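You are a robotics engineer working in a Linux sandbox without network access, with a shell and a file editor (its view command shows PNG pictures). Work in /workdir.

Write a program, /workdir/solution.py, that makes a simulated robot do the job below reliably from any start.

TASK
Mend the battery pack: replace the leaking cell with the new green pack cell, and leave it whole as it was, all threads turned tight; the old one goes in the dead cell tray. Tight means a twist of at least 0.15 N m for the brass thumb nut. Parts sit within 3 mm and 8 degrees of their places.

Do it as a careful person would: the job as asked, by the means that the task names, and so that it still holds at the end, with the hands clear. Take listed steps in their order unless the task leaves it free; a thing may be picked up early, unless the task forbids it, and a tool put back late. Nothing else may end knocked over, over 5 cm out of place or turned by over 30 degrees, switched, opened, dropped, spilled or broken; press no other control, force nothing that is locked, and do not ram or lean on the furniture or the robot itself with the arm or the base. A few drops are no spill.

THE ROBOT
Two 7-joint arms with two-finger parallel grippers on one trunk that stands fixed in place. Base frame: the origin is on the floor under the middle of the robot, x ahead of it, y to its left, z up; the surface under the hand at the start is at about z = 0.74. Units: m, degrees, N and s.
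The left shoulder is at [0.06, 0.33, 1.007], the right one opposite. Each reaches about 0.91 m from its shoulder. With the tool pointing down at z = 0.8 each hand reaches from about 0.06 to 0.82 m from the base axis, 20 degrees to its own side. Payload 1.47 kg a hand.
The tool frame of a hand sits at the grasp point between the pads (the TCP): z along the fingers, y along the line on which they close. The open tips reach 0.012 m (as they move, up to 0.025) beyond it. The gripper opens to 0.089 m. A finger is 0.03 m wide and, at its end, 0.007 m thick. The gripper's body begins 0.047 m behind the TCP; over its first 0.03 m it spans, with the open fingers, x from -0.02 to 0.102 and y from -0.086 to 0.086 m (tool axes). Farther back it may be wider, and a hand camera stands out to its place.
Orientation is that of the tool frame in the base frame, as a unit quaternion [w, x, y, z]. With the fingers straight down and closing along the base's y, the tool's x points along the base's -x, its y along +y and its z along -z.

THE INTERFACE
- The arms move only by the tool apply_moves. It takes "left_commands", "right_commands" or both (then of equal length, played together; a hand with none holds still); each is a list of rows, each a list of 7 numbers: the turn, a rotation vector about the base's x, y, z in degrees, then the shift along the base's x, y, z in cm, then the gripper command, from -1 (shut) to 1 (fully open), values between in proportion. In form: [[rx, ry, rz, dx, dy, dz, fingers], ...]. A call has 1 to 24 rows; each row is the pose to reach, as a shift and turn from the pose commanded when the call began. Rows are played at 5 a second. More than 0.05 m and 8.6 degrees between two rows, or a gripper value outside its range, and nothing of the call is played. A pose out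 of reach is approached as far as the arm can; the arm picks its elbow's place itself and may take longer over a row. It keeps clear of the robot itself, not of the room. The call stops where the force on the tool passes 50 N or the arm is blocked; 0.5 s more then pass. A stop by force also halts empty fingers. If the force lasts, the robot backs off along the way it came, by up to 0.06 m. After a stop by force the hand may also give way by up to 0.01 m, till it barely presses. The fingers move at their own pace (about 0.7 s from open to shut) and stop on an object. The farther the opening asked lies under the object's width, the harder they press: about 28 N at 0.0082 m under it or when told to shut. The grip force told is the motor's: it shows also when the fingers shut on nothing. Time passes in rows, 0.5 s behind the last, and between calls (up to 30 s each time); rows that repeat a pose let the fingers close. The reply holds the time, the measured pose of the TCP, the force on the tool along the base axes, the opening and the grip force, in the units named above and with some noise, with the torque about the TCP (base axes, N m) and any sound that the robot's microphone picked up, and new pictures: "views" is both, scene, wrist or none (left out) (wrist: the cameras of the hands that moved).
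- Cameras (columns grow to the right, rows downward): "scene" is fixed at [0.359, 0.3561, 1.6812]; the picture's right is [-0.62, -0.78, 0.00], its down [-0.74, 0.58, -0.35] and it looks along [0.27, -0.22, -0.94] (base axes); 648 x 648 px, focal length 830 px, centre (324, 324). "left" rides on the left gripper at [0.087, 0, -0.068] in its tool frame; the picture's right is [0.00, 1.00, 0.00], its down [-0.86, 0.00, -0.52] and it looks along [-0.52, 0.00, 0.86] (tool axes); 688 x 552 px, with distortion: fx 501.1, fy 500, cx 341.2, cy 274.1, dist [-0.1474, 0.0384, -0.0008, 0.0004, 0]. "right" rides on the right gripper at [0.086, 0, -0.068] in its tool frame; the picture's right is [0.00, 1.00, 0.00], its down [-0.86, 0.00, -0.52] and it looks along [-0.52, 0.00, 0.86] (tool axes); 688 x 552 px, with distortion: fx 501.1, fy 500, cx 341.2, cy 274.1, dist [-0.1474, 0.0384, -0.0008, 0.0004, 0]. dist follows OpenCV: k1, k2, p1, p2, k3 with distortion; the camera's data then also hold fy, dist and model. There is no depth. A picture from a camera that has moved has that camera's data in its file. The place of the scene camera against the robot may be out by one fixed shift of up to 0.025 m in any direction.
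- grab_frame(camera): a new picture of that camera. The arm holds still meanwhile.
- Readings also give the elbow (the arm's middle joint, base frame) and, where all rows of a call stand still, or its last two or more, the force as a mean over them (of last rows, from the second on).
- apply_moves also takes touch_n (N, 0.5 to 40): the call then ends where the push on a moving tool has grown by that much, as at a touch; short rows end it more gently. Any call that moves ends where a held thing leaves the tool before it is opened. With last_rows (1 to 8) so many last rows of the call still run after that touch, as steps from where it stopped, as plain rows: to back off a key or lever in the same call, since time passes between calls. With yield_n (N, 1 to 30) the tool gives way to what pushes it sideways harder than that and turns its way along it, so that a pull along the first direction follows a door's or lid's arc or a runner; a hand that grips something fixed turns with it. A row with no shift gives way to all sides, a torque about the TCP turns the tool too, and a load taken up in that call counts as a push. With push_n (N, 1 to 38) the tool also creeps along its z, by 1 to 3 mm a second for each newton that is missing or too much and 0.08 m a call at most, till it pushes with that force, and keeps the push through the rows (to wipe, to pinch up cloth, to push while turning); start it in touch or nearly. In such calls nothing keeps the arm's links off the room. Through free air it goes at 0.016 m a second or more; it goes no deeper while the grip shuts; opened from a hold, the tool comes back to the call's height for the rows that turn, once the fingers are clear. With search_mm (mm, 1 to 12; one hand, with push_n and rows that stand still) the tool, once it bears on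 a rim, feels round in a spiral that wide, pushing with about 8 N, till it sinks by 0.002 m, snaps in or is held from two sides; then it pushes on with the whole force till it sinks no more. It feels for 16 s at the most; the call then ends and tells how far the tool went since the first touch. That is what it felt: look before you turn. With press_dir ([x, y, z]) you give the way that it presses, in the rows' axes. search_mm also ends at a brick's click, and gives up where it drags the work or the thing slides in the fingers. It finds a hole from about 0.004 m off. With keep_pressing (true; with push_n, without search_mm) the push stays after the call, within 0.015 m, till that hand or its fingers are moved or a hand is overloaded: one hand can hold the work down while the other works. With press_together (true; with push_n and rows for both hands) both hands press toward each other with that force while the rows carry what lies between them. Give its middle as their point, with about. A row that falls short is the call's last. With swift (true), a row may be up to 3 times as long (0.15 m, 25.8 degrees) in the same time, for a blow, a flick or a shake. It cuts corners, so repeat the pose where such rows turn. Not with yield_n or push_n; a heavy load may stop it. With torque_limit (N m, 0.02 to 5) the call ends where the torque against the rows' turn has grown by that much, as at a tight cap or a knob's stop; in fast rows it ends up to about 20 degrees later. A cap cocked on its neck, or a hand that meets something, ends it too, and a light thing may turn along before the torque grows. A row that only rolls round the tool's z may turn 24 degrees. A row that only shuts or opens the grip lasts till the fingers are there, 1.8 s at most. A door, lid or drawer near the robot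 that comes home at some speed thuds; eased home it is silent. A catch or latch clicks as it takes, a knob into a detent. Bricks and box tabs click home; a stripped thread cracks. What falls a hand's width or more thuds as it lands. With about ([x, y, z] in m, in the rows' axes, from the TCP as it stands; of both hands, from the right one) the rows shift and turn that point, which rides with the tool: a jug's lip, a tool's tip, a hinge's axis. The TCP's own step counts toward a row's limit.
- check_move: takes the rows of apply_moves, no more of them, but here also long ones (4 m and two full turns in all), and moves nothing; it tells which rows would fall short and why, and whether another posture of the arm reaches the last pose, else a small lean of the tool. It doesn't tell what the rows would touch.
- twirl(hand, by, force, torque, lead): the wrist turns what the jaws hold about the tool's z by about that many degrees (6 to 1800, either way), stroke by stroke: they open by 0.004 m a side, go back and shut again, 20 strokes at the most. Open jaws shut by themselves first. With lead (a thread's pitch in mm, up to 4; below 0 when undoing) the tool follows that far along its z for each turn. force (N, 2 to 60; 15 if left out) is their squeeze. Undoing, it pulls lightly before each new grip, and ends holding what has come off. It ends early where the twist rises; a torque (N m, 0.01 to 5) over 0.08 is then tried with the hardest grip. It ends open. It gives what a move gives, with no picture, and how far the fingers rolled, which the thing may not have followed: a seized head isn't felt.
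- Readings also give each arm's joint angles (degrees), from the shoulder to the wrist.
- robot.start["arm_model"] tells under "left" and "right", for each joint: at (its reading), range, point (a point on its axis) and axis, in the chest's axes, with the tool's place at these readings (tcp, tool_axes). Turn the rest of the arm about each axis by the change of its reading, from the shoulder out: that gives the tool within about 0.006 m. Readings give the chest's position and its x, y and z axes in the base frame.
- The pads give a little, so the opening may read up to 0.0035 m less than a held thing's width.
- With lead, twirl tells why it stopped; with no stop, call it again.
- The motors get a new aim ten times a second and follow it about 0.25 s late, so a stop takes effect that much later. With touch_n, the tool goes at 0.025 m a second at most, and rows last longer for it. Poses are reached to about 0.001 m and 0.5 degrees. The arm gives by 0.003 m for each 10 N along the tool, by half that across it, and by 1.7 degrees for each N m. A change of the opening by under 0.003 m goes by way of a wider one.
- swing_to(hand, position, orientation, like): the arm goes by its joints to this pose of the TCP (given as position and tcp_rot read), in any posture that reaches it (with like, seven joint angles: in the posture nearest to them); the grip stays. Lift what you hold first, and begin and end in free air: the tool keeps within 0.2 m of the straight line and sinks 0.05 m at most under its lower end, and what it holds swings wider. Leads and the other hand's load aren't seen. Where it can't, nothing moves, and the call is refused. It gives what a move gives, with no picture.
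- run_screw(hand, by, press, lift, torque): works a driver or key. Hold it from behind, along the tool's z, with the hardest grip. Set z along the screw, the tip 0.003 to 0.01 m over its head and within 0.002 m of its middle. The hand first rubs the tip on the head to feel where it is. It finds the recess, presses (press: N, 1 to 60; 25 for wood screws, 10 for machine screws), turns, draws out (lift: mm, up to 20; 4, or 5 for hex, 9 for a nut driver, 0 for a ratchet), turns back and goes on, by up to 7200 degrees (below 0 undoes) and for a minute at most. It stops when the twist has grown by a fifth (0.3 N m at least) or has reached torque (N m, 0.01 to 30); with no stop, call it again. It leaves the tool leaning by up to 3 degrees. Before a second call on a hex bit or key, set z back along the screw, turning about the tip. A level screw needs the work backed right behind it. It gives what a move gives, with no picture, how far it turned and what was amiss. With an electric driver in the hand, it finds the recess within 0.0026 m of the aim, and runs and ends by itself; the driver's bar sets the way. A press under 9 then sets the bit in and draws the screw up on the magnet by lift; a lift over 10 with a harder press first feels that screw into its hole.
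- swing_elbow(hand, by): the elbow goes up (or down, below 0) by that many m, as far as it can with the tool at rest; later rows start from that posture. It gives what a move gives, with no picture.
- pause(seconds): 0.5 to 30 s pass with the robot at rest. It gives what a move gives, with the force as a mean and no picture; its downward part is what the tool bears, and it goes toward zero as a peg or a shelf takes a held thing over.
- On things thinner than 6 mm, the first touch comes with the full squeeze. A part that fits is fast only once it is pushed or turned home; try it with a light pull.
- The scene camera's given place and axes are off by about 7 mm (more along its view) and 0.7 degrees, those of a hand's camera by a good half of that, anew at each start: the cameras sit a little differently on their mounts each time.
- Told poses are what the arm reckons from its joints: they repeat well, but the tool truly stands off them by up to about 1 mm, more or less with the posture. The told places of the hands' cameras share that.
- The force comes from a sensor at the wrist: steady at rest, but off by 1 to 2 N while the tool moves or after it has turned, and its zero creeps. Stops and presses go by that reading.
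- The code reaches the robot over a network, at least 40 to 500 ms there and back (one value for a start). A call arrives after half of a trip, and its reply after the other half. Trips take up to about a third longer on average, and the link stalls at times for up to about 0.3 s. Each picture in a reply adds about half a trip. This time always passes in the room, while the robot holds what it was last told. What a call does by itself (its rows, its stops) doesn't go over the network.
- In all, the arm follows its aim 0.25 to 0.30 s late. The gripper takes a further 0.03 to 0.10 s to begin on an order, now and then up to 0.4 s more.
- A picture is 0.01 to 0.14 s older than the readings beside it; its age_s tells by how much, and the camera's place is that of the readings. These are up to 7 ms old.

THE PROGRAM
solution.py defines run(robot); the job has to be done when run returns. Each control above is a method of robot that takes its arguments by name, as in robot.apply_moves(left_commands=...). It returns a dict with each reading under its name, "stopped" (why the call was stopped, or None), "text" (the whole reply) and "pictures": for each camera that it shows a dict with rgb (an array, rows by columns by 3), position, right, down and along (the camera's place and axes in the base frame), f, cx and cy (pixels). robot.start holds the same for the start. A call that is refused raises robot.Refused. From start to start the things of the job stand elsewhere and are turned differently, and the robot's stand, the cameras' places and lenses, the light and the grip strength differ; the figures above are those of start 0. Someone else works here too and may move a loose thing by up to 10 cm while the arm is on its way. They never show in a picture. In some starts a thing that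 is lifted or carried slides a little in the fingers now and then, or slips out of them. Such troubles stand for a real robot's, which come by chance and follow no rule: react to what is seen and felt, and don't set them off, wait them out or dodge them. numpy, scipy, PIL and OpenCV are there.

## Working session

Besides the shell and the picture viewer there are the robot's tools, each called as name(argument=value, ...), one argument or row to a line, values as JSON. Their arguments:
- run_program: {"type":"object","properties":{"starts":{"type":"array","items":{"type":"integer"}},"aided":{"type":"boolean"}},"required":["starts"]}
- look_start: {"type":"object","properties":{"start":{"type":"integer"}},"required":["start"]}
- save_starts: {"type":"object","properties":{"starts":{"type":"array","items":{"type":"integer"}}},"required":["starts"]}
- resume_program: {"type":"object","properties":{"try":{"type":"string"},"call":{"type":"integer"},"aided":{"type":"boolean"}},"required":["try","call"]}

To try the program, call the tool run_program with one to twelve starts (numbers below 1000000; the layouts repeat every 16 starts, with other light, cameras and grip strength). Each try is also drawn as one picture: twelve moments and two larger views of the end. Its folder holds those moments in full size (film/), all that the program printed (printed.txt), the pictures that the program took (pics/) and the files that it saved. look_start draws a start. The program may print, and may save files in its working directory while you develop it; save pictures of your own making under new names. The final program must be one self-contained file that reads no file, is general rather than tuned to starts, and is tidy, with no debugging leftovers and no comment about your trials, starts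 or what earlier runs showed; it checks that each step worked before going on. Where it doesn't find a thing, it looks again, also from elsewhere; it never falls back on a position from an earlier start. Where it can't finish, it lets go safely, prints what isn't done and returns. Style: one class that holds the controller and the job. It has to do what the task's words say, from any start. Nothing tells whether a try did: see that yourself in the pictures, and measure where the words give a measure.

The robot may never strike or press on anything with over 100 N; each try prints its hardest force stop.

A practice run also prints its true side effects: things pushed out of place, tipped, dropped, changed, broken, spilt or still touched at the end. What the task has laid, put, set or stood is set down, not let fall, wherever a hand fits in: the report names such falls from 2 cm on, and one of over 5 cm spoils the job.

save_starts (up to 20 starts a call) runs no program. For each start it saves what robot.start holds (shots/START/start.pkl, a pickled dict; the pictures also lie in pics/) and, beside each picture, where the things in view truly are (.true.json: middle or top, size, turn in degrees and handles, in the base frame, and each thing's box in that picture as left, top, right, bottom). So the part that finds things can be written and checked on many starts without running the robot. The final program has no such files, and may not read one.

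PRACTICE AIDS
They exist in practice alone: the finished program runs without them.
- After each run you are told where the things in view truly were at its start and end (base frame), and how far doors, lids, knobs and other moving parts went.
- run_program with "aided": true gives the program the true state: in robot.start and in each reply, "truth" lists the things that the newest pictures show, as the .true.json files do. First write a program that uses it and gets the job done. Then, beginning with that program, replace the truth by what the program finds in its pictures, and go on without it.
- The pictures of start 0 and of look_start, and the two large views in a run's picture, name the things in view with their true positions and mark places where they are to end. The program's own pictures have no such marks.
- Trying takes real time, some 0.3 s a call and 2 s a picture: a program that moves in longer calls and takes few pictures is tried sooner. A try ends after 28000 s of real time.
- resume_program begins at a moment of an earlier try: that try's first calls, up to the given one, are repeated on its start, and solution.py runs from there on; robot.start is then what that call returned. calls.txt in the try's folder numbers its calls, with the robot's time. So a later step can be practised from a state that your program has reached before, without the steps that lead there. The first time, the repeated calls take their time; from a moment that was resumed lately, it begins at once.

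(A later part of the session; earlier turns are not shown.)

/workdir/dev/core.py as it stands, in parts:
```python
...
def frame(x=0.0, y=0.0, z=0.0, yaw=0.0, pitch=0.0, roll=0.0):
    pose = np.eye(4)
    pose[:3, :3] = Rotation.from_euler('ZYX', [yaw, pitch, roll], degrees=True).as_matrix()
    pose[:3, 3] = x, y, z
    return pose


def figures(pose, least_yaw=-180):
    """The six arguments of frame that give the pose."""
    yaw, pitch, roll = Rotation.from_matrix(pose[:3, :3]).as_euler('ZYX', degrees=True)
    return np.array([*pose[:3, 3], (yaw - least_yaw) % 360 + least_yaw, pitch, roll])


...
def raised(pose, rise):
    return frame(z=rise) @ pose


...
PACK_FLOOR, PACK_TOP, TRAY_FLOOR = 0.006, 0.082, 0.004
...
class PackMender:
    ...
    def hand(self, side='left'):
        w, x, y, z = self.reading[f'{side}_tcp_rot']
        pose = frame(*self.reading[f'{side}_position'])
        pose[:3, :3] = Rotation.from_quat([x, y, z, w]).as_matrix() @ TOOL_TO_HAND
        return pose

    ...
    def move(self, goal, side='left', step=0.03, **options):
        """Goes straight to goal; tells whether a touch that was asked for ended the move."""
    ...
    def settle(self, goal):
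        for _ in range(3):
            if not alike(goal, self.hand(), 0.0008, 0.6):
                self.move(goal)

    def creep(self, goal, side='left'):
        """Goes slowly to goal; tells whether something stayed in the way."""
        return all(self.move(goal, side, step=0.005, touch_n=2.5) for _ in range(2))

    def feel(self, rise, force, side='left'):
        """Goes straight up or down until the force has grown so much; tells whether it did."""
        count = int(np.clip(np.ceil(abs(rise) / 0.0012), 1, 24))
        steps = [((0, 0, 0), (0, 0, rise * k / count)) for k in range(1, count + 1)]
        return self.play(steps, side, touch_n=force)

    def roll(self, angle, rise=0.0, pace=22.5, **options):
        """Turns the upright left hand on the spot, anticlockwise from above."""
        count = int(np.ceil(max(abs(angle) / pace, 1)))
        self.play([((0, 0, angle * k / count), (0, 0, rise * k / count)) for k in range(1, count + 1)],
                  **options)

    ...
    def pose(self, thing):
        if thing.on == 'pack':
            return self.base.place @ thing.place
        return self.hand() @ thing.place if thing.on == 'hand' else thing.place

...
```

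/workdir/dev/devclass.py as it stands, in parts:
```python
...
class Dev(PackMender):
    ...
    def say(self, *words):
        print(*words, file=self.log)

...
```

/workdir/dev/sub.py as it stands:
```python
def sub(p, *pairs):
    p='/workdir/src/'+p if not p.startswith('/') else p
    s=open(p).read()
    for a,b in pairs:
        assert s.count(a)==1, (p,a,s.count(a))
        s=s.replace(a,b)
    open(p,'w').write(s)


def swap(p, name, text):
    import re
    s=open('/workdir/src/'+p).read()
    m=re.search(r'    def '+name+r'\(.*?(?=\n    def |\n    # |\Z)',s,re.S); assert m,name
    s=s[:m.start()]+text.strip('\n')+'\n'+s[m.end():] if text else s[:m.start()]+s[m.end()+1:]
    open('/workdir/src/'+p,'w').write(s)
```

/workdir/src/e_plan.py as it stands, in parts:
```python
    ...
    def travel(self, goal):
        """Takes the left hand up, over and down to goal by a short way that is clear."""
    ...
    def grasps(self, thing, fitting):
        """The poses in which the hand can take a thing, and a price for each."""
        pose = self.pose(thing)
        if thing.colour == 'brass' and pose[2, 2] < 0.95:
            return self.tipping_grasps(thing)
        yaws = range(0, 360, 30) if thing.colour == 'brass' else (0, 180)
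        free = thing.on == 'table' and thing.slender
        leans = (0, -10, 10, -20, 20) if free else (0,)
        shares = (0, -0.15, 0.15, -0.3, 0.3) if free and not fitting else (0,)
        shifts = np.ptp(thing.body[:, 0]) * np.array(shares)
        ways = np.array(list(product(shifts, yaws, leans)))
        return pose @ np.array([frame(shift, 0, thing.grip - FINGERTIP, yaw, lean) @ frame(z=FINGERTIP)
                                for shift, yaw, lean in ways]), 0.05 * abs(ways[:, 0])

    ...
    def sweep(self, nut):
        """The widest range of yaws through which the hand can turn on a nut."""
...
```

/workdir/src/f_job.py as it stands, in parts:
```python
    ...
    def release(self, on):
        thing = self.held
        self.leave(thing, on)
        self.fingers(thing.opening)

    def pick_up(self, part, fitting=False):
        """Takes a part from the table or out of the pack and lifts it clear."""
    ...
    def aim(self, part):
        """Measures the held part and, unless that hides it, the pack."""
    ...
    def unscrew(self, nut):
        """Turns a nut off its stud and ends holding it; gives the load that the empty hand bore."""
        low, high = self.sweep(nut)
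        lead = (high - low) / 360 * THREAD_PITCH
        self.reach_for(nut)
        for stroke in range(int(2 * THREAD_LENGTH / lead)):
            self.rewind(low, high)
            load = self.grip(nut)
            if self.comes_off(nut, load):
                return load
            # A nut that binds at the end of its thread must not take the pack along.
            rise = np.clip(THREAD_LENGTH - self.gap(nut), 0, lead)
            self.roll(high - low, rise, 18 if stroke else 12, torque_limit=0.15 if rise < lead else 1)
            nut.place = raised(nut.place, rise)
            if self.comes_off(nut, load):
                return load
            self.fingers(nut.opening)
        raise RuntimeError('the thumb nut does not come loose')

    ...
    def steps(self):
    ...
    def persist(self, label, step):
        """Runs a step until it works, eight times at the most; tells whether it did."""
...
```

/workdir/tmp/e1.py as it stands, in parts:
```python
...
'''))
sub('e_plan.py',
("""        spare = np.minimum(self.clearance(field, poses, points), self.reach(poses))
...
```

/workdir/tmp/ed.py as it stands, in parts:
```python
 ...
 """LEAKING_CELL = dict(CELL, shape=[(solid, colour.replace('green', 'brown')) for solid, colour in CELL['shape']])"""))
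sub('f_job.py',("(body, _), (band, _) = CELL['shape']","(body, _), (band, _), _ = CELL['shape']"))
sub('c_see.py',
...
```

```bash
cd /workdir && for s in 9 14 6; do echo "--- $s"; grep "TRIAL\|roll<unscrew\|feel<comes\|load<comes\|## rest\|fingers<grip" runs/026_start$s/log.txt | sed -E 's/ t=[0-9.]+//; s/<pick_up//; s/ sw.* j[-0-9,]+//' | awk '/TRIAL/{n++} {a[NR]=$0} END{for(i=1;i<=NR;i++) if (i>12) print a[i]}' | cut -c1-170; done
```

```text
--- 9
88 fingers<grip<unscrew [2] l[0.5573 0.2583 0.8353 | 60.1 0.3 -0.1] F[-0.5, -0.2, 0.3] T0.01 w0.024
89 roll<unscrew [15, 1] l[0.5576 0.2578 0.8366 | -29.5 -0.1 -0.2] F[-1.8, 0.6, 2.5] T-0.02 w0.024
93 fingers<grip<unscrew [2] l[0.5569 0.2582 0.8358 | 60.3 0.3 0.0] F[-2.1, 1.7, 0.3] T0.02 w0.024
94 roll<unscrew [15, 1] l[0.5576 0.2580 0.8372 | -29.5 0.3 -0.3] F[-1.3, 1.0, 2.6] T-0.03 w0.024
98 fingers<grip<unscrew [2] l[0.5577 0.2585 0.8358 | 60.0 0.3 -0.1] F[-0.6, 0.3, 0.4] T-0.01 w0.024
99 roll<unscrew [15, 0.15] l[0.5580 0.2577 0.8366 | -30.1 0.4 0.1] F[0.7, -1.0, -0.3] T-0.01 w0.024
100 load<comes_off<unscrew pause[0.5] l[0.5580 0.2577 0.8365 | -30.3 0.4 0.0] F[0.3, -0.7, -0.3] T-0.01 w0.024
101 feel<comes_off<unscrew [4, 3.5] l[0.5578 0.2586 0.8405 | -30.2 0.4 0.1] F[0.1, -0.2, -1.0] T0.01 w0.024
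102 load<comes_off<unscrew pause[0.5] l[0.5579 0.2581 0.8404 | -30.3 0.4 0.0] F[0.1, -0.1, -0.7] T0.01 w0.024
== TRIAL (0, 0) search
## rest rel [0.1 0.1 4.4] in hand axes [-0.2  0.1  4.4] F [0.5, 0.1, 0.0]
129 fingers<grip<unscrew [2] l[0.5575 0.2604 0.8359 | 59.9 -0.0 -0.4] F[0.9, -1.1, 0.4] T-0.01 w0.0235
130 roll<unscrew [23, 0.15] l[0.5574 0.2604 0.8358 | 66.0 -0.1 -0.5] F[1.3, 1.2, 1.1] T-0.01 w0.0235 STOP stopped in row 2 (left hand): 
131 load<comes_off<unscrew pause[0.5] l[0.5574 0.2604 0.8358 | 66.0 -0.1 -0.5] F[1.6, 2.0, 0.4] T0.0 w0.0235
132 feel<comes_off<unscrew [4, 3.86] l[0.5566 0.2601 0.8366 | 66.0 0.0 -0.3] F[-0.2, 0.9, -2.6] T-0.01 w0.0235 STOP stopped in row 4 (left hand): 
138 fingers<grip<unscrew [2] l[0.5571 0.2600 0.8366 | 60.2 -0.3 -0.9] F[-0.6, 0.5, 0.0] T-0.01 w0.024
139 load<comes_off<unscrew pause[0.5] l[0.5571 0.2600 0.8366 | 60.2 -0.3 -0.9] F[-0.7, 0.7, 0.0] T-0.01 w0.024
140 feel<comes_off<unscrew [4, 3.68] l[0.5567 0.2601 0.8364 | 60.2 -0.3 -0.9] F[-0.9, 0.2, 0.1] T0.01 w0.024 STOP stopped in row 4 (left hand): 
141 roll<unscrew [15, 0.15] l[0.5576 0.2597 0.8376 | -30.0 -0.5 -0.8] F[1.0, -2.4, 1.6] T-0.01 w0.024
142 load<comes_off<unscrew pause[0.5] l[0.5576 0.2598 0.8376 | -30.1 -0.5 -0.8] F[0.9, -2.2, 1.9] T-0.01 w0.024
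143 feel<comes_off<unscrew [4, 5.46] l[0.5574 0.2600 0.8408 | -30.1 -0.3 -0.7] F[-0.2, -0.2, -0.6] T0.0 w0.024
144 load<comes_off<unscrew pause[0.5] l[0.5575 0.2598 0.8408 | -30.1 -0.3 -0.7] F[-0.3, -0.1, -0.7] T0.0 w0.024
== TRIAL (0.0015, 0) search
## rest rel [ 1.  -3.1  3.8] in hand axes [ 3.2 -0.   3.8] F [-2.5, 0.3, 0.7]
171 fingers<grip<unscrew [2] l[0.5537 0.2609 0.8356 | 60.0 -0.1 0.1] F[0.7, -0.1, 0.0] T-0.01 w0.024
172 roll<unscrew [23, 0.15] l[0.5535 0.2609 0.8357 | 73.6 0.0 0.2] F[-0.8, -0.5, 0.4] T0.0 w0.0235 STOP stopped in row 3 (left hand): 
173 load<comes_off<unscrew pause[0.5] l[0.5535 0.2609 0.8357 | 73.6 0.0 0.2] F[-0.6, -0.7, 0.5] T0.0 w0.0235
174 feel<comes_off<unscrew [4, 4.38] l[0.5537 0.2618 0.8360 | 73.6 0.0 0.2] F[0.7, 1.4, -0.4] T0.0 w0.0235 STOP stopped in row 4 (left hand): 
180 fingers<grip<unscrew [2] l[0.5524 0.2597 0.8361 | 60.1 -0.1 0.1] F[-2.1, 1.4, -0.2] T0.02 w0.0235
181 load<comes_off<unscrew pause[0.5] l[0.5525 0.2597 0.8361 | 60.1 -0.1 0.1] F[-2.1, 1.4, -0.1] T0.01 w0.0235
182 feel<comes_off<unscrew [4, 3.75] l[0.5525 0.2598 0.8361 | 60.0 -0.1 -0.1] F[0.6, 0.4, -0.1] T-0.01 w0.0235 STOP stopped in row 4 (left hand): 
183 roll<unscrew [15, 0.15] l[0.5523 0.2590 0.8361 | 75.9 -0.1 0.2] F[-1.5, 1.2, 0.1] T-0.02 w0.0235 STOP stopped in row 3 (left hand): 
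184 load<comes_off<unscrew pause[0.5] l[0.5523 0.2591 0.8361 | 75.9 -0.1 0.2] F[-1.8, 0.8, 0.1] T-0.02 w0.0235
185 feel<comes_off<unscrew [4, 4.01] l[0.5521 0.2592 0.8361 | 76.0 0.0 0.2] F[-0.8, 0.0, 0.0] T0.0 w0.0235 STOP stopped in row 4 (left hand): 
189 fingers<grip<unscrew [2] l[0.5521 0.2591 0.8361 | 59.9 -0.1 0.2] F[-0.9, 0.2, 0.0] T0.01 w0.0235
190 load<comes_off<unscrew pause[0.5] l[0.5521 0.2591 0.8361 | 59.9 -0.1 0.2] F[-1.1, 0.7, -0.2] T0.01 w0.0235
191 feel<comes_off<unscrew [4, 3.54] l[0.5521 0.2593 0.8361 | 59.8 -0.1 0.1] F[0.5, 0.6, 0.1] T0.0 w0.0235 STOP stopped in row 4 (left hand): 
192 roll<unscrew [15, 0.15] l[0.5514 0.2591 0.8370 | -29.9 0.2 0.2] F[-4.3, 2.4, 3.0] T-0.01 w0.0235
193 load<comes_off<unscrew pause[0.5] l[0.5515 0.2591 0.8370 | -29.9 0.2 0.2] F[-4.2, 2.3, 2.8] T-0.01 w0.0235
194 feel<comes_off<unscrew [4, 6.6899999999999995] l[0.5527 0.2585 0.8404 | -30.3 0.1 0.1] F[-1.6, -0.1, -0.8] T0.0 w0.0235
195 load<comes_off<unscrew pause[0.5] l[0.5527 0.2586 0.8404 | -30.3 0.1 0.2] F[-0.4, 0.3, -0.5] T0.0 w0.0235
== TRIAL (0, 0) push
## rest rel [-0.1  0.5  4.9] in hand axes [-0.5  0.1  4.9] F [0.1, 0.0, 0.1]
220 fingers<grip<unscrew [2] l[0.5524 0.2592 0.8369 | 59.7 0.1 0.3] F[0.1, -0.4, -0.2] T0.0 w0.0235
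221 load<comes_off<unscrew pause[0.5] l[0.5524 0.2592 0.8369 | 59.7 0.1 0.3] F[0.3, -0.2, -0.1] T0.0 w0.0235
222 feel<comes_off<unscrew [4, 3.59] l[0.5517 0.2595 0.8367 | 59.7 0.1 0.3] F[-0.2, -0.2, 0.1] T-0.02 w0.0235 STOP stopped in row 4 (left hand): 
223 roll<unscrew [23, 0.15] l[0.5516 0.2594 0.8366 | 72.3 0.4 0.4] F[-1.2, -2.1, 0.0] T0.01 w0.0232 STOP stopped in row 3 (left hand): 
224 load<comes_off<unscrew pause[0.5] l[0.5516 0.2594 0.8366 | 72.3 0.4 0.4] F[-1.3, -1.8, 0.0] T0.01 w0.0232
225 feel<comes_off<unscrew [4, 3.58] l[0.5522 0.2605 0.8366 | 72.4 0.3 0.4] F[-0.7, 0.4, -0.2] T0.0 w0.0232 STOP stopped in row 4 (left hand): 
231 fingers<grip<unscrew [2] l[0.5504 0.2579 0.8368 | 60.0 0.4 0.4] F[-1.0, 0.9, 0.0] T0.0 w0.0235
232 load<comes_off<unscrew pause[0.5] l[0.5504 0.2579 0.8368 | 60.0 0.4 0.4] F[-1.2, 1.2, 0.0] T0.01 w0.0235
233 feel<comes_off<unscrew [4, 3.66] l[0.5508 0.2581 0.8375 | 59.9 0.4 0.4] F[-0.3, 0.5, 0.2] T0.0 w0.0235 STOP stopped in row 4 (left hand): 
236 roll<unscrew [15, 0.15] l[0.5495 0.2560 0.8367 | 77.2 0.5 0.3] F[-0.1, -2.2, -0.2] T-0.01 w0.0232 STOP stopped in row 3 (left hand): 
237 load<comes_off<unscrew pause[0.5] l[0.5495 0.2561 0.8367 | 77.2 0.5 0.3] F[-0.4, -2.6, -0.2] T-0.02 w0.0232
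238 feel<comes_off<unscrew [4, 3.52] l[0.5499 0.2583 0.8368 | 77.4 0.4 0.3] F[-0.1, 0.4, 0.0] T0.01 w0.0232 STOP stopped in row 4 (left hand): 
243 fingers<grip<unscrew [2] l[0.5485 0.2552 0.8362 | 60.0 0.4 0.2] F[-1.5, 1.8, 0.4] T0.02 w0.0235
244 load<comes_off<unscrew pause[0.5] l[0.5485 0.2551 0.8362 | 60.0 0.4 0.2] F[-1.5, 1.6, 0.1] T0.02 w0.0235
245 feel<comes_off<unscrew [4, 3.72] l[0.5490 0.2544 0.8383 | 60.0 0.5 0.3] F[-1.0, 1.5, -1.4] T-0.01 w0.0235 STOP stopped in row 4 (left hand): 
247 roll<unscrew [15, 0.15] l[0.5485 0.2562 0.8367 | 85.5 0.6 0.1] F[-1.9, 0.6, 0.9] T0.01 w0.0232 STOP stopped in row 3 (left hand): 
248 load<comes_off<unscrew pause[0.5] l[0.5485 0.2562 0.8367 | 85.6 0.5 0.1] F[-2.1, 1.8, 0.7] T0.02 w0.0232
249 feel<comes_off<unscrew [4, 4.45] l[0.5490 0.2545 0.8390 | 85.4 0.7 0.3] F[-0.1, -0.2, -3.9] T-0.01 w0.0232
250 load<comes_off<unscrew pause[0.5] l[0.5489 0.2547 0.8389 | 85.5 0.7 0.2] F[-0.4, -1.0, -4.2] T-0.01 w0.0232
257 fingers<grip<unscrew [2] l[0.5486 0.2560 0.8376 | 60.0 0.6 0.2] F[-2.0, 1.8, 0.1] T0.02 w0.024
258 load<comes_off<unscrew pause[0.5] l[0.5486 0.2560 0.8376 | 60.0 0.6 0.2] F[-1.8, 1.6, 0.1] T0.02 w0.024
259 feel<comes_off<unscrew [4, 3.69] l[0.5489 0.2551 0.8389 | 59.9 0.4 0.4] F[-1.0, 1.4, -1.7] T-0.01 w0.024 STOP stopped in row 4 (left hand): 
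261 roll<unscrew [15, 0.15] l[0.5475 0.2555 0.8385 | -30.0 0.7 -0.1] F[-3.2, -0.4, 0.7] T-0.01 w0.024
262 load<comes_off<unscrew pause[0.5] l[0.5475 0.2555 0.8385 | -30.0 0.7 -0.1] F[-2.9, -0.4, 0.6] T-0.01 w0.024
263 feel<comes_off<unscrew [4, 4.22] l[0.5486 0.2559 0.8418 | -30.3 0.7 0.0] F[-2.2, 0.1, -1.1] T-0.01 w0.024
264 load<comes_off<unscrew pause[0.5] l[0.5488 0.2560 0.8419 | -30.3 0.7 0.0] F[-2.2, 0.0, -1.0] T-0.01 w0.024
== TRIAL (-0.002, 0.001) search
--- 14
87 fingers<grip<unscrew [2] l[0.4663 0.2468 0.8338 | 59.7 -0.1 0.1] F[0.4, -0.1, -0.1] T-0.01 w0.0236
88 roll<unscrew [15, 1] l[0.4661 0.2467 0.8344 | -30.3 -0.2 0.1] F[0.0, 0.6, 0.1] T0.0 w0.0236
92 fingers<grip<unscrew [2] l[0.4666 0.2475 0.8347 | 60.3 -0.1 -0.1] F[0.0, 2.6, -0.2] T-0.01 w0.0232
93 roll<unscrew [15, 1] l[0.4664 0.2466 0.8354 | -29.7 -0.3 -0.2] F[-0.1, 0.2, 0.2] T-0.03 w0.0236
99 fingers<grip<unscrew [2] l[0.4663 0.2466 0.8351 | 60.1 0.1 0.1] F[-0.1, -0.1, 0.4] T-0.01 w0.0236
100 roll<unscrew [15, 0.15] l[0.4663 0.2469 0.8352 | -30.0 -0.0 -0.5] F[-0.7, 0.7, 0.1] T-0.02 w0.0236
101 load<comes_off<unscrew pause[0.5] l[0.4663 0.2469 0.8351 | -30.3 0.0 -0.4] F[-0.4, 0.3, 0.2] T-0.01 w0.0236
102 feel<comes_off<unscrew [4, 3.6] l[0.4664 0.2469 0.8390 | -30.3 0.0 -0.4] F[-0.2, 0.1, -0.3] T0.0 w0.0236
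103 load<comes_off<unscrew pause[0.5] l[0.4664 0.2470 0.8389 | -30.3 0.0 -0.4] F[0.0, 0.1, -0.4] T0.0 w0.0236
== TRIAL (0, 0) search
## rest rel [-0.5 -0.5  4.8] in hand axes [-0.2 -0.8  4.8] F [-0.2, 0.0, 0.1]
133 fingers<grip<unscrew [2] l[0.4649 0.2458 0.8358 | 60.0 0.1 -0.1] F[-0.3, 0.8, 0.4] T-0.03 w0.0236
134 load<comes_off<unscrew pause[0.5] l[0.4649 0.2458 0.8358 | 60.0 0.1 -0.1] F[-0.2, 0.8, 0.4] T-0.02 w0.0236
135 feel<comes_off<unscrew [4, 3.51] l[0.4649 0.2456 0.8365 | 60.0 0.1 -0.1] F[0.3, 0.1, 0.1] T0.0 w0.0236 STOP stopped in row 4 (left hand): 
136 roll<unscrew [23, 0.15] l[0.4647 0.2457 0.8358 | -29.5 0.1 -0.1] F[-2.6, -0.2, 0.3] T-0.03 w0.0236
137 load<comes_off<unscrew pause[0.5] l[0.4647 0.2457 0.8358 | -29.7 0.1 -0.1] F[-2.5, -0.2, 0.2] T-0.04 w0.0236
138 feel<comes_off<unscrew [4, 3.5] l[0.4648 0.2456 0.8403 | -29.9 -0.1 0.1] F[0.0, 0.0, -0.4] T-0.01 w0.0236
139 load<comes_off<unscrew pause[0.5] l[0.4647 0.2456 0.8401 | -29.9 -0.1 0.1] F[0.0, 0.1, -0.4] T0.01 w0.0236
== TRIAL (0.0015, 0) search
## rest rel [-1.5 -6.7  3.5] in hand axes [ 2.7 -6.2  3.6] F [-3.6, -6.0, 8.9]
169 fingers<grip<unscrew [2] l[0.4610 0.2483 0.8346 | 60.0 0.0 0.4] F[-0.6, 0.5, 0.5] T-0.03 w0.0236
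170 roll<unscrew [23, 1] l[0.4611 0.2484 0.8344 | -30.6 0.2 0.2] F[0.5, 0.2, 0.0] T-0.3 w0.0232
174 fingers<grip<unscrew [2] l[0.4613 0.2481 0.8354 | 60.0 -0.0 0.3] F[2.0, -1.5, 0.8] T-0.02 w0.0236
175 roll<unscrew [15, 0.15] l[0.4606 0.2486 0.8352 | 60.8 -0.1 0.2] F[0.0, -0.2, 1.0] T0.0 w0.024 STOP stopped in row 2 (left hand): 
176 load<comes_off<unscrew pause[0.5] l[0.4606 0.2486 0.8352 | 60.8 -0.1 0.2] F[-1.3, 0.5, 0.0] T-0.02 w0.024
177 feel<comes_off<unscrew [4, 3.76] l[0.4612 0.2482 0.8352 | 60.8 0.0 0.2] F[-0.2, -0.4, 0.0] T0.0 w0.024 STOP stopped in row 3 (left hand): 
181 fingers<grip<unscrew [2] l[0.4612 0.2483 0.8353 | 60.1 -0.1 0.2] F[0.0, 0.2, 0.2] T-0.01 w0.0236
182 load<comes_off<unscrew pause[0.5] l[0.4612 0.2483 0.8353 | 60.1 -0.1 0.2] F[0.0, 0.1, 0.0] T-0.01 w0.0236
183 feel<comes_off<unscrew [4, 3.54] l[0.4609 0.2481 0.8353 | 60.1 -0.0 0.3] F[-0.7, -0.5, -0.3] T0.0 w0.0236 STOP stopped in row 4 (left hand): 
184 roll<unscrew [15, 0.15] l[0.4605 0.2481 0.8352 | -29.7 0.1 -0.0] F[-3.2, 1.0, 1.5] T-0.01 w0.0236
185 load<comes_off<unscrew pause[0.5] l[0.4606 0.2481 0.8352 | -29.7 0.0 0.0] F[-3.3, 1.2, 1.3] T-0.02 w0.0236
186 feel<comes_off<unscrew [4, 4.72] l[0.4612 0.2486 0.8394 | -30.1 -0.1 0.0] F[0.0, 0.0, -0.4] T0.0 w0.0236
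187 load<comes_off<unscrew pause[0.5] l[0.4613 0.2486 0.8394 | -30.1 -0.1 0.0] F[0.0, 0.0, -0.4] T0.0 w0.0236
== TRIAL (0, 0) push
--- 6
85 fingers<grip<unscrew [2] l[0.4823 0.2739 0.8342 | 59.7 0.1 -0.2] F[0.4, 0.4, 0.0] T0.0 w0.0236
86 roll<unscrew [15, 1] l[0.4825 0.2735 0.8348 | -30.0 -0.1 0.0] F[-0.2, 0.9, -0.1] T0.02 w0.0236
90 fingers<grip<unscrew [2] l[0.4819 0.2732 0.8347 | 60.4 -0.1 -0.3] F[-0.5, 0.2, 0.1] T0.0 w0.0236
91 roll<unscrew [15, 1] l[0.4825 0.2740 0.8353 | -29.9 0.0 -0.4] F[-2.1, -0.2, 0.4] T-0.01 w0.0236
95 fingers<grip<unscrew [2] l[0.4825 0.2740 0.8357 | 60.4 0.2 -0.3] F[-0.1, -0.1, -0.4] T0.0 w0.0236
96 roll<unscrew [15, 0.15] l[0.4825 0.2740 0.8358 | -29.5 -0.1 0.0] F[0.1, -0.5, 0.1] T0.0 w0.0236
97 load<comes_off<unscrew pause[0.5] l[0.4824 0.2740 0.8357 | -29.8 0.0 0.0] F[0.2, -0.4, 0.4] T0.0 w0.0236
98 feel<comes_off<unscrew [4, 4.27] l[0.4824 0.2739 0.8394 | -29.8 0.0 0.0] F[-0.1, -0.1, -0.5] T0.0 w0.0236
99 load<comes_off<unscrew pause[0.5] l[0.4824 0.2739 0.8393 | -29.8 0.0 0.0] F[-0.2, 0.1, -0.4] T0.0 w0.0236
== TRIAL (0, 0) search
## rest rel [1.  4.2 3.4] in hand axes [-2.2  3.8  3.4] F [2.0, -4.1, 5.3]
129 fingers<grip<unscrew [2] l[0.4830 0.2673 0.8341 | 59.8 -0.2 0.1] F[0.6, 0.5, 0.9] T0.0 w0.0236
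130 roll<unscrew [23, 1] l[0.4839 0.2674 0.8342 | -30.1 0.1 0.2] F[1.9, 0.1, 0.1] T-0.14 w0.0232
134 fingers<grip<unscrew [2] l[0.4849 0.2667 0.8354 | 59.9 -0.1 -0.2] F[2.1, -1.7, 1.1] T-0.02 w0.0236
135 roll<unscrew [15, 0.15] l[0.4844 0.2670 0.8352 | 78.6 0.0 0.0] F[0.2, -0.5, 0.6] T0.0 w0.0236 STOP stopped in row 3 (left hand): 
136 load<comes_off<unscrew pause[0.5] l[0.4844 0.2670 0.8352 | 78.6 0.0 0.0] F[-1.4, 0.9, 0.2] T0.02 w0.0236
137 feel<comes_off<unscrew [4, 3.71] l[0.4844 0.2662 0.8352 | 78.6 0.0 0.0] F[-1.3, -0.2, -0.1] T0.0 w0.0236 STOP stopped in row 3 (left hand): 
141 fingers<grip<unscrew [2] l[0.4848 0.2665 0.8355 | 60.1 0.0 0.0] F[0.3, -0.2, 0.2] T-0.01 w0.0239
142 load<comes_off<unscrew pause[0.5] l[0.4848 0.2665 0.8355 | 60.1 0.0 0.0] F[0.5, -0.3, 0.2] T-0.01 w0.0239
143 feel<comes_off<unscrew [4, 3.67] l[0.4838 0.2667 0.8356 | 60.0 0.1 0.1] F[-1.1, -0.6, -0.1] T0.01 w0.0239 STOP stopped in row 4 (left hand): 
147 roll<unscrew [15, 0.15] l[0.4847 0.2667 0.8364 | -29.8 -0.3 -0.1] F[0.7, -2.4, 0.2] T-0.01 w0.0239
148 load<comes_off<unscrew pause[0.5] l[0.4846 0.2667 0.8363 | -29.9 -0.3 -0.1] F[0.7, -2.5, 0.1] T0.0 w0.0239
149 feel<comes_off<unscrew [4, 3.75] l[0.4838 0.2685 0.8402 | -29.9 -0.2 0.1] F[0.0, -0.1, -1.0] T0.0 w0.0239
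150 load<comes_off<unscrew pause[0.5] l[0.4839 0.2679 0.8401 | -30.0 -0.3 -0.1] F[-0.1, -0.1, -0.9] T0.0 w0.0239
== TRIAL (0.0015, 0) search
```

```bash
cd /workdir && python - <<'E'
import sys
sys.path.insert(0,'dev')
from sub import sub
sub('f_job.py',("torque_limit=0.15 if rise < lead else 1)","torque_limit=0.12 if self.gap(nut) > 0.002 else 1)"))
sub('e_plan.py',("shares = (0, -0.15, 0.15, -0.3, 0.3) if","shares = np.linspace(-0.45, 0.45, 7) if"))
E
cat > dev/tail_nut.py <<'E'
def run(robot):
    global DROPS
    DROPS = 0
    d = Dev(robot)
    d.first, d.last = 0, 99
    try:
        for label, step in d.steps()[:2]:
            d.persist(label, step)
        nut = d.nuts[0]
        successes = 0
        for trial in range(12):
            if not d.held:
                d.pick_up(nut)
                yaw = np.mean(d.sweep(nut)) + figures(nut.place)[3] - figures(d.base.place)[3]
                nut.home = frame(*nut.home[:3, 3], yaw)
            size, turn = (0.0018, 0.0013)[trial % 2], d.rng.uniform(0, 2 * np.pi)
            nudge = size * np.array([np.cos(turn), np.sin(turn)])
            d.say('== TRIAL', nudge.round(4))
            home = frame(*nudge) @ nut.home
            goal = lambda rise: raised(d.base.place @ home @ inv(nut.place), rise)
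            high, low = PACK_TOP + 0.012 - home[2, 3], nut.entry + 0.003
            d.travel(goal(high))
            d.aim(nut)
            d.settle(goal(high))
            d.creep(goal(low))
            d.aim(nut)
            d.settle(goal(low))

            def tell(word):
                rel = inv(d.base.place @ frame(*nut.home[:3, 3])) @ d.pose(nut)
                inhand = inv(d.hand())[:3, :3] @ d.base.place[:3, :3] @ rel[:3, 3]
                d.say(f'## {word} {inhand[0] * 1000:.1f} {inhand[1] * 1000:.1f} gap {inhand[2] * 1000:.1f} F {d.reading["left_force"]}')
            d.feel(-low - 0.003, 2.5)
            tell('light')
            if d.gap(nut) > 0.0062:
                d.move(raised(d.hand(), 0.003))
                d.feel(-0.014, 10)
                tell('firm')
            if d.gap(nut) > 0.0075:
                d.move(raised(d.hand(), high - d.gap(nut)), step=0.008)
                continue
            gap = min(d.gap(nut), 0.005)
            if successes % 2 == 0:
                d.roll(-90, -0.0002)
                d.say('## rolled in', d.reading['left_torque'])
                gap -= 0.0002
            d.release('pack')
            nut.place = raised(nut.home, gap)
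            d.move(raised(d.hand(), 0.03))
            successes += 1
            if successes == 4:
                break
    except Exception:
        d.say(traceback.format_exc()); print(traceback.format_exc()[-200:])
    d.say('== END', d.reading['time_s'])
E
python build.py nut
```

```text
1756 lines
```

run_program(
  starts=[14,3,6,9,11,1,5,10],
  aided=true,
)

```text
start 14: the program ran to its end; ended at 442 s after 278 calls; force stops 0; side effects: none; picture: runs/027_start14/film.png
truly, at the start (base frame, m): battery pack base middle [0.423, 0.2, 0.776], turned -132.0 degrees; battery pack cover middle [0.423, 0.2, 0.789], turned -132.0 degrees; green pack cell middle [0.689, 0.297, 0.749], turned -114.0 degrees; brass thumb nut middle [0.466, 0.248, 0.809], turned -132.0 degrees; brass thumb nut middle [0.38, 0.153, 0.809], turned -132.0 degrees; dead cell tray top [0.606, 0.445, 0.744], turned 90.0 degrees; yellow rig plug middle [0.519, -0.044, 0.745], turned 90.0 degrees; battery box switch middle [0.636, -0.069, 0.827], turned to -12.0 degrees (shut -12.0, open 12.0); yellow banana lead middle [0.408, -0.07, 0.742]; yellow rig plug middle [0.519, -0.096, 0.745], turned 90.0 degrees; battery box middle [0.666, -0.07, 0.782], turned -90.0 degrees; black rig plug middle [0.527, -0.154, 0.745], turned 90.0 degrees; black banana lead middle [0.416, -0.18, 0.742]; spare cell holder middle [0.616, 0.32, 0.749], turned -90.0 degrees; black rig plug middle [0.527, -0.206, 0.745], turned 90.0 degrees; ammeter middle [0.666, -0.202, 0.802], turned -90.0 degrees
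truly, at the end (base frame, m): battery pack base middle [0.421, 0.195, 0.776], turned -134.0 degrees; battery pack cover middle [0.421, 0.195, 0.789], turned -134.0 degrees; green pack cell middle [0.689, 0.297, 0.749], turned -114.0 degrees; brass thumb nut middle [0.466, 0.241, 0.814], turned 127.0 degrees; dead cell tray top [0.606, 0.445, 0.744], turned 90.0 degrees; spare cell holder middle [0.616, 0.32, 0.749], turned -90.0 degrees; dead cell tray middle [0.606, 0.445, 0.752], turned -90.0 degrees; yellow rig plug middle [0.519, -0.044, 0.745], turned 90.0 degrees; yellow banana lead middle [0.408, -0.07, 0.742]; red rig plug middle [0.523, -0.265, 0.745], turned 90.0 degrees; battery box switch middle [0.636, -0.069, 0.827], turned to -12.0 degrees (shut -12.0, open 12.0); yellow rig plug middle [0.519, -0.096, 0.745], turned 90.0 degrees; black banana lead middle [0.416, -0.18, 0.742]; black rig plug middle [0.527, -0.206, 0.745], turned 90.0 degrees; converter middle [0.666, -0.358, 0.787], turned -90.0 degrees; battery box middle [0.666, -0.07, 0.782], turned -90.0 degrees
truly, parts that move: battery box switch turns from -12 (shut) to 12 (open) degrees: -12 at the start, -12 to -12 on the way, -12 at the end

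start 3: the program ran to its end; ended at 460 s after 286 calls; force stops 0; side effects: none; picture: runs/027_start3/film.png
truly, at the start (base frame, m): battery pack base middle [0.666, 0.07, 0.776], turned -42.0 degrees; battery pack cover middle [0.666, 0.07, 0.789], turned -42.0 degrees; green pack cell middle [0.56, 0.21, 0.749], turned -159.0 degrees; brass thumb nut middle [0.618, 0.113, 0.809], turned -42.0 degrees; brass thumb nut middle [0.714, 0.028, 0.809], turned -42.0 degrees; dead cell tray top [0.656, 0.395, 0.744], turned 90.0 degrees; yellow banana lead middle [0.458, -0.12, 0.742]; yellow rig plug middle [0.569, -0.094, 0.745], turned 90.0 degrees; yellow rig plug middle [0.569, -0.146, 0.745], turned 90.0 degrees; black banana lead middle [0.466, -0.23, 0.742]; battery box switch middle [0.686, -0.119, 0.827], turned to -12.0 degrees (shut -12.0, open 12.0); black rig plug middle [0.577, -0.204, 0.745], turned 90.0 degrees; black rig plug middle [0.577, -0.256, 0.745], turned 90.0 degrees; battery box middle [0.716, -0.12, 0.782], turned -90.0 degrees; red rig plug middle [0.573, -0.315, 0.745], turned 90.0 degrees; ammeter middle [0.716, -0.252, 0.802], turned -90.0 degrees
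truly, at the end (base frame, m): battery pack base middle [0.63, 0.085, 0.776], turned -33.0 degrees; battery pack cover middle [0.63, 0.085, 0.789], turned -33.0 degrees; green pack cell middle [0.56, 0.21, 0.749], turned -159.0 degrees; brass thumb nut middle [0.576, 0.119, 0.814], turned -123.0 degrees; brass thumb nut middle [0.683, 0.05, 0.809], turned -33.0 degrees; dead cell tray top [0.656, 0.395, 0.744], turned 90.0 degrees; spare cell holder middle [0.666, 0.27, 0.749], turned -90.0 degrees; yellow rig plug middle [0.569, -0.094, 0.745], turned 90.0 degrees; battery box switch middle [0.686, -0.119, 0.827], turned to -12.0 degrees (shut -12.0, open 12.0); battery box middle [0.716, -0.12, 0.782], turned -90.0 degrees; yellow rig plug middle [0.569, -0.146, 0.745], turned 90.0 degrees; yellow banana lead middle [0.458, -0.12, 0.742]; dead cell tray middle [0.656, 0.395, 0.752], turned -90.0 degrees; black rig plug middle [0.577, -0.204, 0.745], turned 90.0 degrees; black banana lead middle [0.466, -0.23, 0.742]; battery pack leaflet middle [0.92, 0.184, 0.873], turned -91.0 degrees
truly, parts that move: battery box switch turns from -12 (shut) to 12 (open) degrees: -12 at the start, -12 to -12 on the way, -12 at the end

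start 6: the program ran to its end; ended at 488 s after 259 calls; force stops 0; side effects: none; picture: runs/027_start6/film.png
truly, at the start (base frame, m): battery pack base middle [0.446, 0.224, 0.776], turned -126.0 degrees; battery pack cover middle [0.446, 0.224, 0.789], turned -126.0 degrees; green pack cell middle [0.425, 0.392, 0.749], turned 170.0 degrees; brass thumb nut middle [0.483, 0.276, 0.809], turned -126.0 degrees; brass thumb nut middle [0.408, 0.172, 0.809], turned -126.0 degrees; dead cell tray top [0.506, 0.545, 0.744], turned 90.0 degrees; battery box switch middle [0.536, 0.031, 0.827], turned to -12.0 degrees (shut -12.0, open 12.0); battery box middle [0.566, 0.03, 0.782], turned -90.0 degrees; ammeter middle [0.566, -0.102, 0.802], turned -90.0 degrees; yellow rig plug middle [0.419, 0.004, 0.745], turned 90.0 degrees; black rig plug middle [0.427, -0.054, 0.745], turned 90.0 degrees; yellow rig plug middle [0.419, 0.056, 0.745], turned 90.0 degrees; black rig plug middle [0.427, -0.106, 0.745], turned 90.0 degrees; red rig plug middle [0.423, -0.165, 0.745], turned 90.0 degrees; yellow banana lead middle [0.308, 0.03, 0.742]; black banana lead middle [0.316, -0.08, 0.742]
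truly, at the end (base frame, m): battery pack base middle [0.444, 0.214, 0.776], turned -127.0 degrees; battery pack cover middle [0.444, 0.214, 0.789], turned -127.0 degrees; green pack cell middle [0.425, 0.392, 0.749], turned 170.0 degrees; brass thumb nut middle [0.483, 0.265, 0.814], turned -131.0 degrees; brass thumb nut middle [0.406, 0.163, 0.809], turned -127.0 degrees; dead cell tray top [0.506, 0.545, 0.744], turned 90.0 degrees; spare cell holder middle [0.516, 0.42, 0.749], turned -90.0 degrees; battery box switch middle [0.536, 0.031, 0.827], turned to -12.0 degrees (shut -12.0, open 12.0); yellow rig plug middle [0.419, 0.056, 0.745], turned 90.0 degrees; battery box middle [0.566, 0.03, 0.782], turned -90.0 degrees; battery pack leaflet middle [0.759, 0.269, 0.873], turned -87.0 degrees; yellow rig plug middle [0.419, 0.004, 0.745], turned 90.0 degrees; dead cell tray middle [0.506, 0.545, 0.752], turned -90.0 degrees; load box middle [0.566, -0.418, 0.789], turned -90.0 degrees; yellow banana lead middle [0.308, 0.03, 0.742]; converter middle [0.566, -0.258, 0.787], turned -90.0 degrees
truly, parts that move: battery box switch turns from -12 (shut) to 12 (open) degrees: -12 at the start, -12 to -12 on the way, -12 at the end

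start 9: the program ran to its end; ended at 417 s after 216 calls; force stops 0; side effects: none; picture: runs/027_start9/film.png
truly, at the start (base frame, m): battery pack base middle [0.553, 0.193, 0.776], turned -94.0 degrees; battery pack cover middle [0.553, 0.193, 0.789], turned -94.0 degrees; green pack cell middle [0.7, 0.086, 0.749], turned -1.0 degrees; brass thumb nut middle [0.557, 0.257, 0.809], turned -94.0 degrees; brass thumb nut middle [0.548, 0.129, 0.809], turned -94.0 degrees; dead cell tray top [0.656, 0.395, 0.744], turned 90.0 degrees; battery box switch middle [0.686, -0.119, 0.827], turned to -12.0 degrees (shut -12.0, open 12.0); yellow rig plug middle [0.569, -0.094, 0.745], turned 90.0 degrees; yellow banana lead middle [0.458, -0.12, 0.742]; yellow rig plug middle [0.569, -0.146, 0.745], turned 90.0 degrees; battery box middle [0.716, -0.12, 0.782], turned -90.0 degrees; black rig plug middle [0.577, -0.204, 0.745], turned 90.0 degrees; black banana lead middle [0.466, -0.23, 0.742]; black rig plug middle [0.577, -0.256, 0.745], turned 90.0 degrees; ammeter middle [0.716, -0.252, 0.802], turned -90.0 degrees; spare cell holder middle [0.666, 0.27, 0.749], turned -90.0 degrees
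truly, at the end (base frame, m): battery pack base middle [0.551, 0.198, 0.776], turned -91.0 degrees; battery pack cover middle [0.551, 0.198, 0.789], turned -91.0 degrees; green pack cell middle [0.7, 0.086, 0.749], turned -1.0 degrees; brass thumb nut middle [0.552, 0.262, 0.814], turned -111.0 degrees; brass thumb nut middle [0.551, 0.134, 0.809], turned -91.0 degrees; dead cell tray top [0.656, 0.395, 0.744], turned 90.0 degrees; spare cell holder middle [0.666, 0.27, 0.749], turned -90.0 degrees; dead cell tray middle [0.656, 0.395, 0.752], turned -90.0 degrees; battery pack leaflet middle [0.881, 0.223, 0.873], turned -94.0 degrees; black banana lead middle [0.466, -0.23, 0.742]; red rig plug middle [0.573, -0.315, 0.745], turned 90.0 degrees; yellow rig plug middle [0.569, -0.094, 0.745], turned 90.0 degrees; yellow banana lead middle [0.458, -0.12, 0.742]; converter middle [0.716, -0.408, 0.787], turned -90.0 degrees; yellow rig plug middle [0.569, -0.146, 0.745], turned 90.0 degrees; battery box middle [0.716, -0.12, 0.782], turned -90.0 degrees
truly, parts that move: battery box switch turns from -12 (shut) to 12 (open) degrees: -12 at the start, -12 to -12 on the way, -12 at the end

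start 11: the program ran to its end; ended at 401 s after 237 calls; force stops 0; side effects: none; picture: runs/027_start11/film.png
truly, at the start (base frame, m): battery pack base middle [0.555, 0.164, 0.776], turned -22.0 degrees; battery pack cover middle [0.555, 0.164, 0.789], turned -22.0 degrees; green pack cell middle [0.731, 0.157, 0.749], turned -133.0 degrees; brass thumb nut middle [0.496, 0.188, 0.809], turned -22.0 degrees; brass thumb nut middle [0.615, 0.14, 0.809], turned -22.0 degrees; dead cell tray top [0.656, 0.445, 0.744], turned 90.0 degrees; yellow banana lead middle [0.458, -0.07, 0.742]; yellow rig plug middle [0.569, -0.044, 0.745], turned 90.0 degrees; yellow rig plug middle [0.569, -0.096, 0.745], turned 90.0 degrees; battery box switch middle [0.686, -0.069, 0.827], turned to -12.0 degrees (shut -12.0, open 12.0); black banana lead middle [0.466, -0.18, 0.742]; black rig plug middle [0.577, -0.154, 0.745], turned 90.0 degrees; black rig plug middle [0.577, -0.206, 0.745], turned 90.0 degrees; battery box middle [0.716, -0.07, 0.782], turned -90.0 degrees; red rig plug middle [0.573, -0.265, 0.745], turned 90.0 degrees; ammeter middle [0.716, -0.202, 0.802], turned -90.0 degrees
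truly, at the end (base frame, m): battery pack base middle [0.552, 0.165, 0.776], turned -18.0 degrees; battery pack cover middle [0.552, 0.165, 0.789], turned -18.0 degrees; green pack cell middle [0.731, 0.157, 0.749], turned -133.0 degrees; brass thumb nut middle [0.491, 0.184, 0.814], turned -31.0 degrees; brass thumb nut middle [0.613, 0.145, 0.809], turned -18.0 degrees; dead cell tray top [0.656, 0.445, 0.744], turned 90.0 degrees; spare cell holder middle [0.666, 0.32, 0.749], turned -90.0 degrees; yellow rig plug middle [0.569, -0.044, 0.745], turned 90.0 degrees; yellow banana lead middle [0.458, -0.07, 0.742]; battery box switch middle [0.686, -0.069, 0.827], turned to -12.0 degrees (shut -12.0, open 12.0); dead cell tray middle [0.656, 0.445, 0.752], turned -90.0 degrees; battery box middle [0.716, -0.07, 0.782], turned -90.0 degrees; converter middle [0.716, -0.358, 0.787], turned -90.0 degrees; battery pack leaflet middle [0.902, 0.301, 0.873], turned -93.0 degrees; load box middle [0.716, -0.518, 0.789], turned -90.0 degrees
truly, parts that move: battery box switch turns from -12 (shut) to 12 (open) degrees: -12 at the start, -12 to -12 on the way, -12 at the end

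start 1: the program ran to its end; ended at 392 s after 227 calls; force stops 0; side effects: none; picture: runs/027_start1/film.png
truly, at the start (base frame, m): battery pack base middle [0.553, 0.197, 0.776], turned -121.0 degrees; battery pack cover middle [0.553, 0.197, 0.789], turned -121.0 degrees; green pack cell middle [0.554, 0.044, 0.749], turned -82.0 degrees; brass thumb nut middle [0.586, 0.252, 0.809], turned -121.0 degrees; brass thumb nut middle [0.52, 0.142, 0.809], turned -121.0 degrees; dead cell tray top [0.706, 0.395, 0.744], turned 90.0 degrees; yellow banana lead middle [0.508, -0.12, 0.742]; yellow rig plug middle [0.619, -0.094, 0.745], turned 90.0 degrees; battery box switch middle [0.736, -0.119, 0.827], turned to -12.0 degrees (shut -12.0, open 12.0); yellow rig plug middle [0.619, -0.146, 0.745], turned 90.0 degrees; black banana lead middle [0.516, -0.23, 0.742]; black rig plug middle [0.627, -0.204, 0.745], turned 90.0 degrees; dead cell tray middle [0.706, 0.395, 0.752], turned -90.0 degrees; spare cell holder middle [0.716, 0.27, 0.749], turned -90.0 degrees
truly, at the end (base frame, m): battery pack base middle [0.551, 0.194, 0.776], turned -121.0 degrees; battery pack cover middle [0.551, 0.194, 0.789], turned -121.0 degrees; green pack cell middle [0.554, 0.044, 0.749], turned -82.0 degrees; brass thumb nut middle [0.584, 0.249, 0.814], turned -121.0 degrees; brass thumb nut middle [0.518, 0.139, 0.809], turned -121.0 degrees; dead cell tray top [0.706, 0.395, 0.744], turned 90.0 degrees; spare cell holder middle [0.716, 0.27, 0.749], turned -90.0 degrees; dead cell tray middle [0.706, 0.395, 0.752], turned -90.0 degrees; battery pack leaflet middle [0.92, 0.223, 0.873], turned -105.0 degrees; yellow rig plug middle [0.619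, -0.094, 0.745], turned 90.0 degrees; red rig plug middle [0.623, -0.315, 0.745], turned 90.0 degrees; yellow banana lead middle [0.508, -0.12, 0.742]; battery box switch middle [0.736, -0.119, 0.827], turned to -12.0 degrees (shut -12.0, open 12.0); yellow rig plug middle [0.619, -0.146, 0.745], turned 90.0 degrees; battery box middle [0.766, -0.12, 0.782], turned -90.0 degrees; converter middle [0.766, -0.408, 0.787], turned -90.0 degrees
truly, parts that move: battery box switch turns from -12 (shut) to 12 (open) degrees: -12 at the start, -12 to -12 on the way, -12 at the end

start 5: the program ran to its end; ended at 447 s after 218 calls; force stops 0; side effects: none; picture: runs/027_start5/film.png
truly, at the start (base frame, m): battery pack base middle [0.536, 0.157, 0.776], turned -71.0 degrees; battery pack cover middle [0.536, 0.157, 0.789], turned -71.0 degrees; green pack cell middle [0.734, 0.218, 0.752], turned -68.0 degrees; brass thumb nut middle [0.516, 0.217, 0.809], turned -71.0 degrees; brass thumb nut middle [0.557, 0.096, 0.809], turned -71.0 degrees; dead cell tray top [0.706, 0.445, 0.744], turned 90.0 degrees; yellow banana lead middle [0.508, -0.07, 0.742]; black banana lead middle [0.516, -0.18, 0.742]; yellow rig plug middle [0.619, -0.044, 0.745], turned 90.0 degrees; yellow rig plug middle [0.619, -0.096, 0.745], turned 90.0 degrees; black rig plug middle [0.627, -0.154, 0.745], turned 90.0 degrees; battery box switch middle [0.736, -0.069, 0.827], turned to -12.0 degrees (shut -12.0, open 12.0); black rig plug middle [0.627, -0.206, 0.745], turned 90.0 degrees
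truly, at the end (base frame, m): battery pack base middle [0.533, 0.155, 0.776], turned -65.0 degrees; battery pack cover middle [0.533, 0.155, 0.789], turned -65.0 degrees; green pack cell middle [0.734, 0.218, 0.752], turned -68.0 degrees; brass thumb nut middle [0.505, 0.213, 0.814], turned -71.0 degrees; dead cell tray top [0.706, 0.445, 0.744], turned 90.0 degrees; spare cell holder middle [0.686, 0.214, 0.749], turned -113.0 degrees; yellow rig plug middle [0.619, -0.044, 0.745], turned 90.0 degrees; yellow banana lead middle [0.508, -0.07, 0.742]; dead cell tray middle [0.706, 0.445, 0.752], turned -90.0 degrees; yellow rig plug middle [0.619, -0.096, 0.745], turned 90.0 degrees; battery box switch middle [0.736, -0.069, 0.827], turned to -12.0 degrees (shut -12.0, open 12.0); black banana lead middle [0.516, -0.18, 0.742]; red rig plug middle [0.623, -0.265, 0.745], turned 90.0 degrees; battery box middle [0.766, -0.07, 0.782], turned -90.0 degrees; black rig plug middle [0.627, -0.154, 0.745], turned 90.0 degrees; black rig plug middle [0.627, -0.206, 0.745], turned 90.0 degrees
truly, parts that move: battery box switch turns from -12 (shut) to 12 (open) degrees: -12 at the start, -12 to -12 on the way, -12 at the end

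start 10: the program ran to its end; ended at 375 s after 206 calls; force stops 0; side effects: none; picture: runs/027_start10/film.png
truly, at the start (base frame, m): battery pack base middle [0.63, 0.212, 0.776], turned -107.0 degrees; battery pack cover middle [0.63, 0.212, 0.789], turned -107.0 degrees; green pack cell middle [0.718, 0.523, 0.749], turned -163.0 degrees; brass thumb nut middle [0.649, 0.274, 0.809], turned -107.0 degrees; brass thumb nut middle [0.612, 0.151, 0.809], turned -107.0 degrees; dead cell tray top [0.822, 0.213, 0.744], turned 173.0 degrees; yellow banana lead middle [0.558, -0.02, 0.742]; black banana lead middle [0.566, -0.13, 0.742]; yellow rig plug middle [0.669, -0.046, 0.745], turned 90.0 degrees; yellow rig plug middle [0.669, 0.006, 0.745], turned 90.0 degrees; black rig plug middle [0.677, -0.104, 0.745], turned 90.0 degrees; black rig plug middle [0.677, -0.156, 0.745], turned 90.0 degrees
truly, at the end (base frame, m): battery pack base middle [0.632, 0.204, 0.776], turned -104.0 degrees; battery pack cover middle [0.632, 0.204, 0.789], turned -104.0 degrees; green pack cell middle [0.718, 0.523, 0.749], turned -163.0 degrees; brass thumb nut middle [0.616, 0.142, 0.809], turned -104.0 degrees; spare cell holder middle [0.766, 0.37, 0.749], turned -90.0 degrees; dead cell tray middle [0.822, 0.213, 0.752], turned -7.0 degrees; yellow rig plug middle [0.669, 0.006, 0.745], turned 90.0 degrees; yellow banana lead middle [0.558, -0.02, 0.742]; battery box switch middle [0.786, -0.019, 0.827], turned to -12.0 degrees (shut -12.0, open 12.0); yellow rig plug middle [0.669, -0.046, 0.745], turned 90.0 degrees; battery box middle [0.816, -0.02, 0.782], turned -90.0 degrees; battery pack leaflet middle [1.013, 0.262, 0.873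], turned -87.0 degrees; black rig plug middle [0.677, -0.104, 0.745], turned 90.0 degrees; black banana lead middle [0.566, -0.13, 0.742]; black rig plug middle [0.677, -0.156, 0.745], turned 90.0 degrees
truly, parts that move: battery box switch turns from -12 (shut) to 12 (open) degrees: -12 at the start, -12 to -12 on the way, -12 at the end
 line 1255, in unscrew
    load = self.grip(nut)
  File "solution.py", line 1086, in grip
    raise RuntimeError(f'the fingers missed the {thing.name}')
RuntimeError: the fingers missed the thumb nut
```

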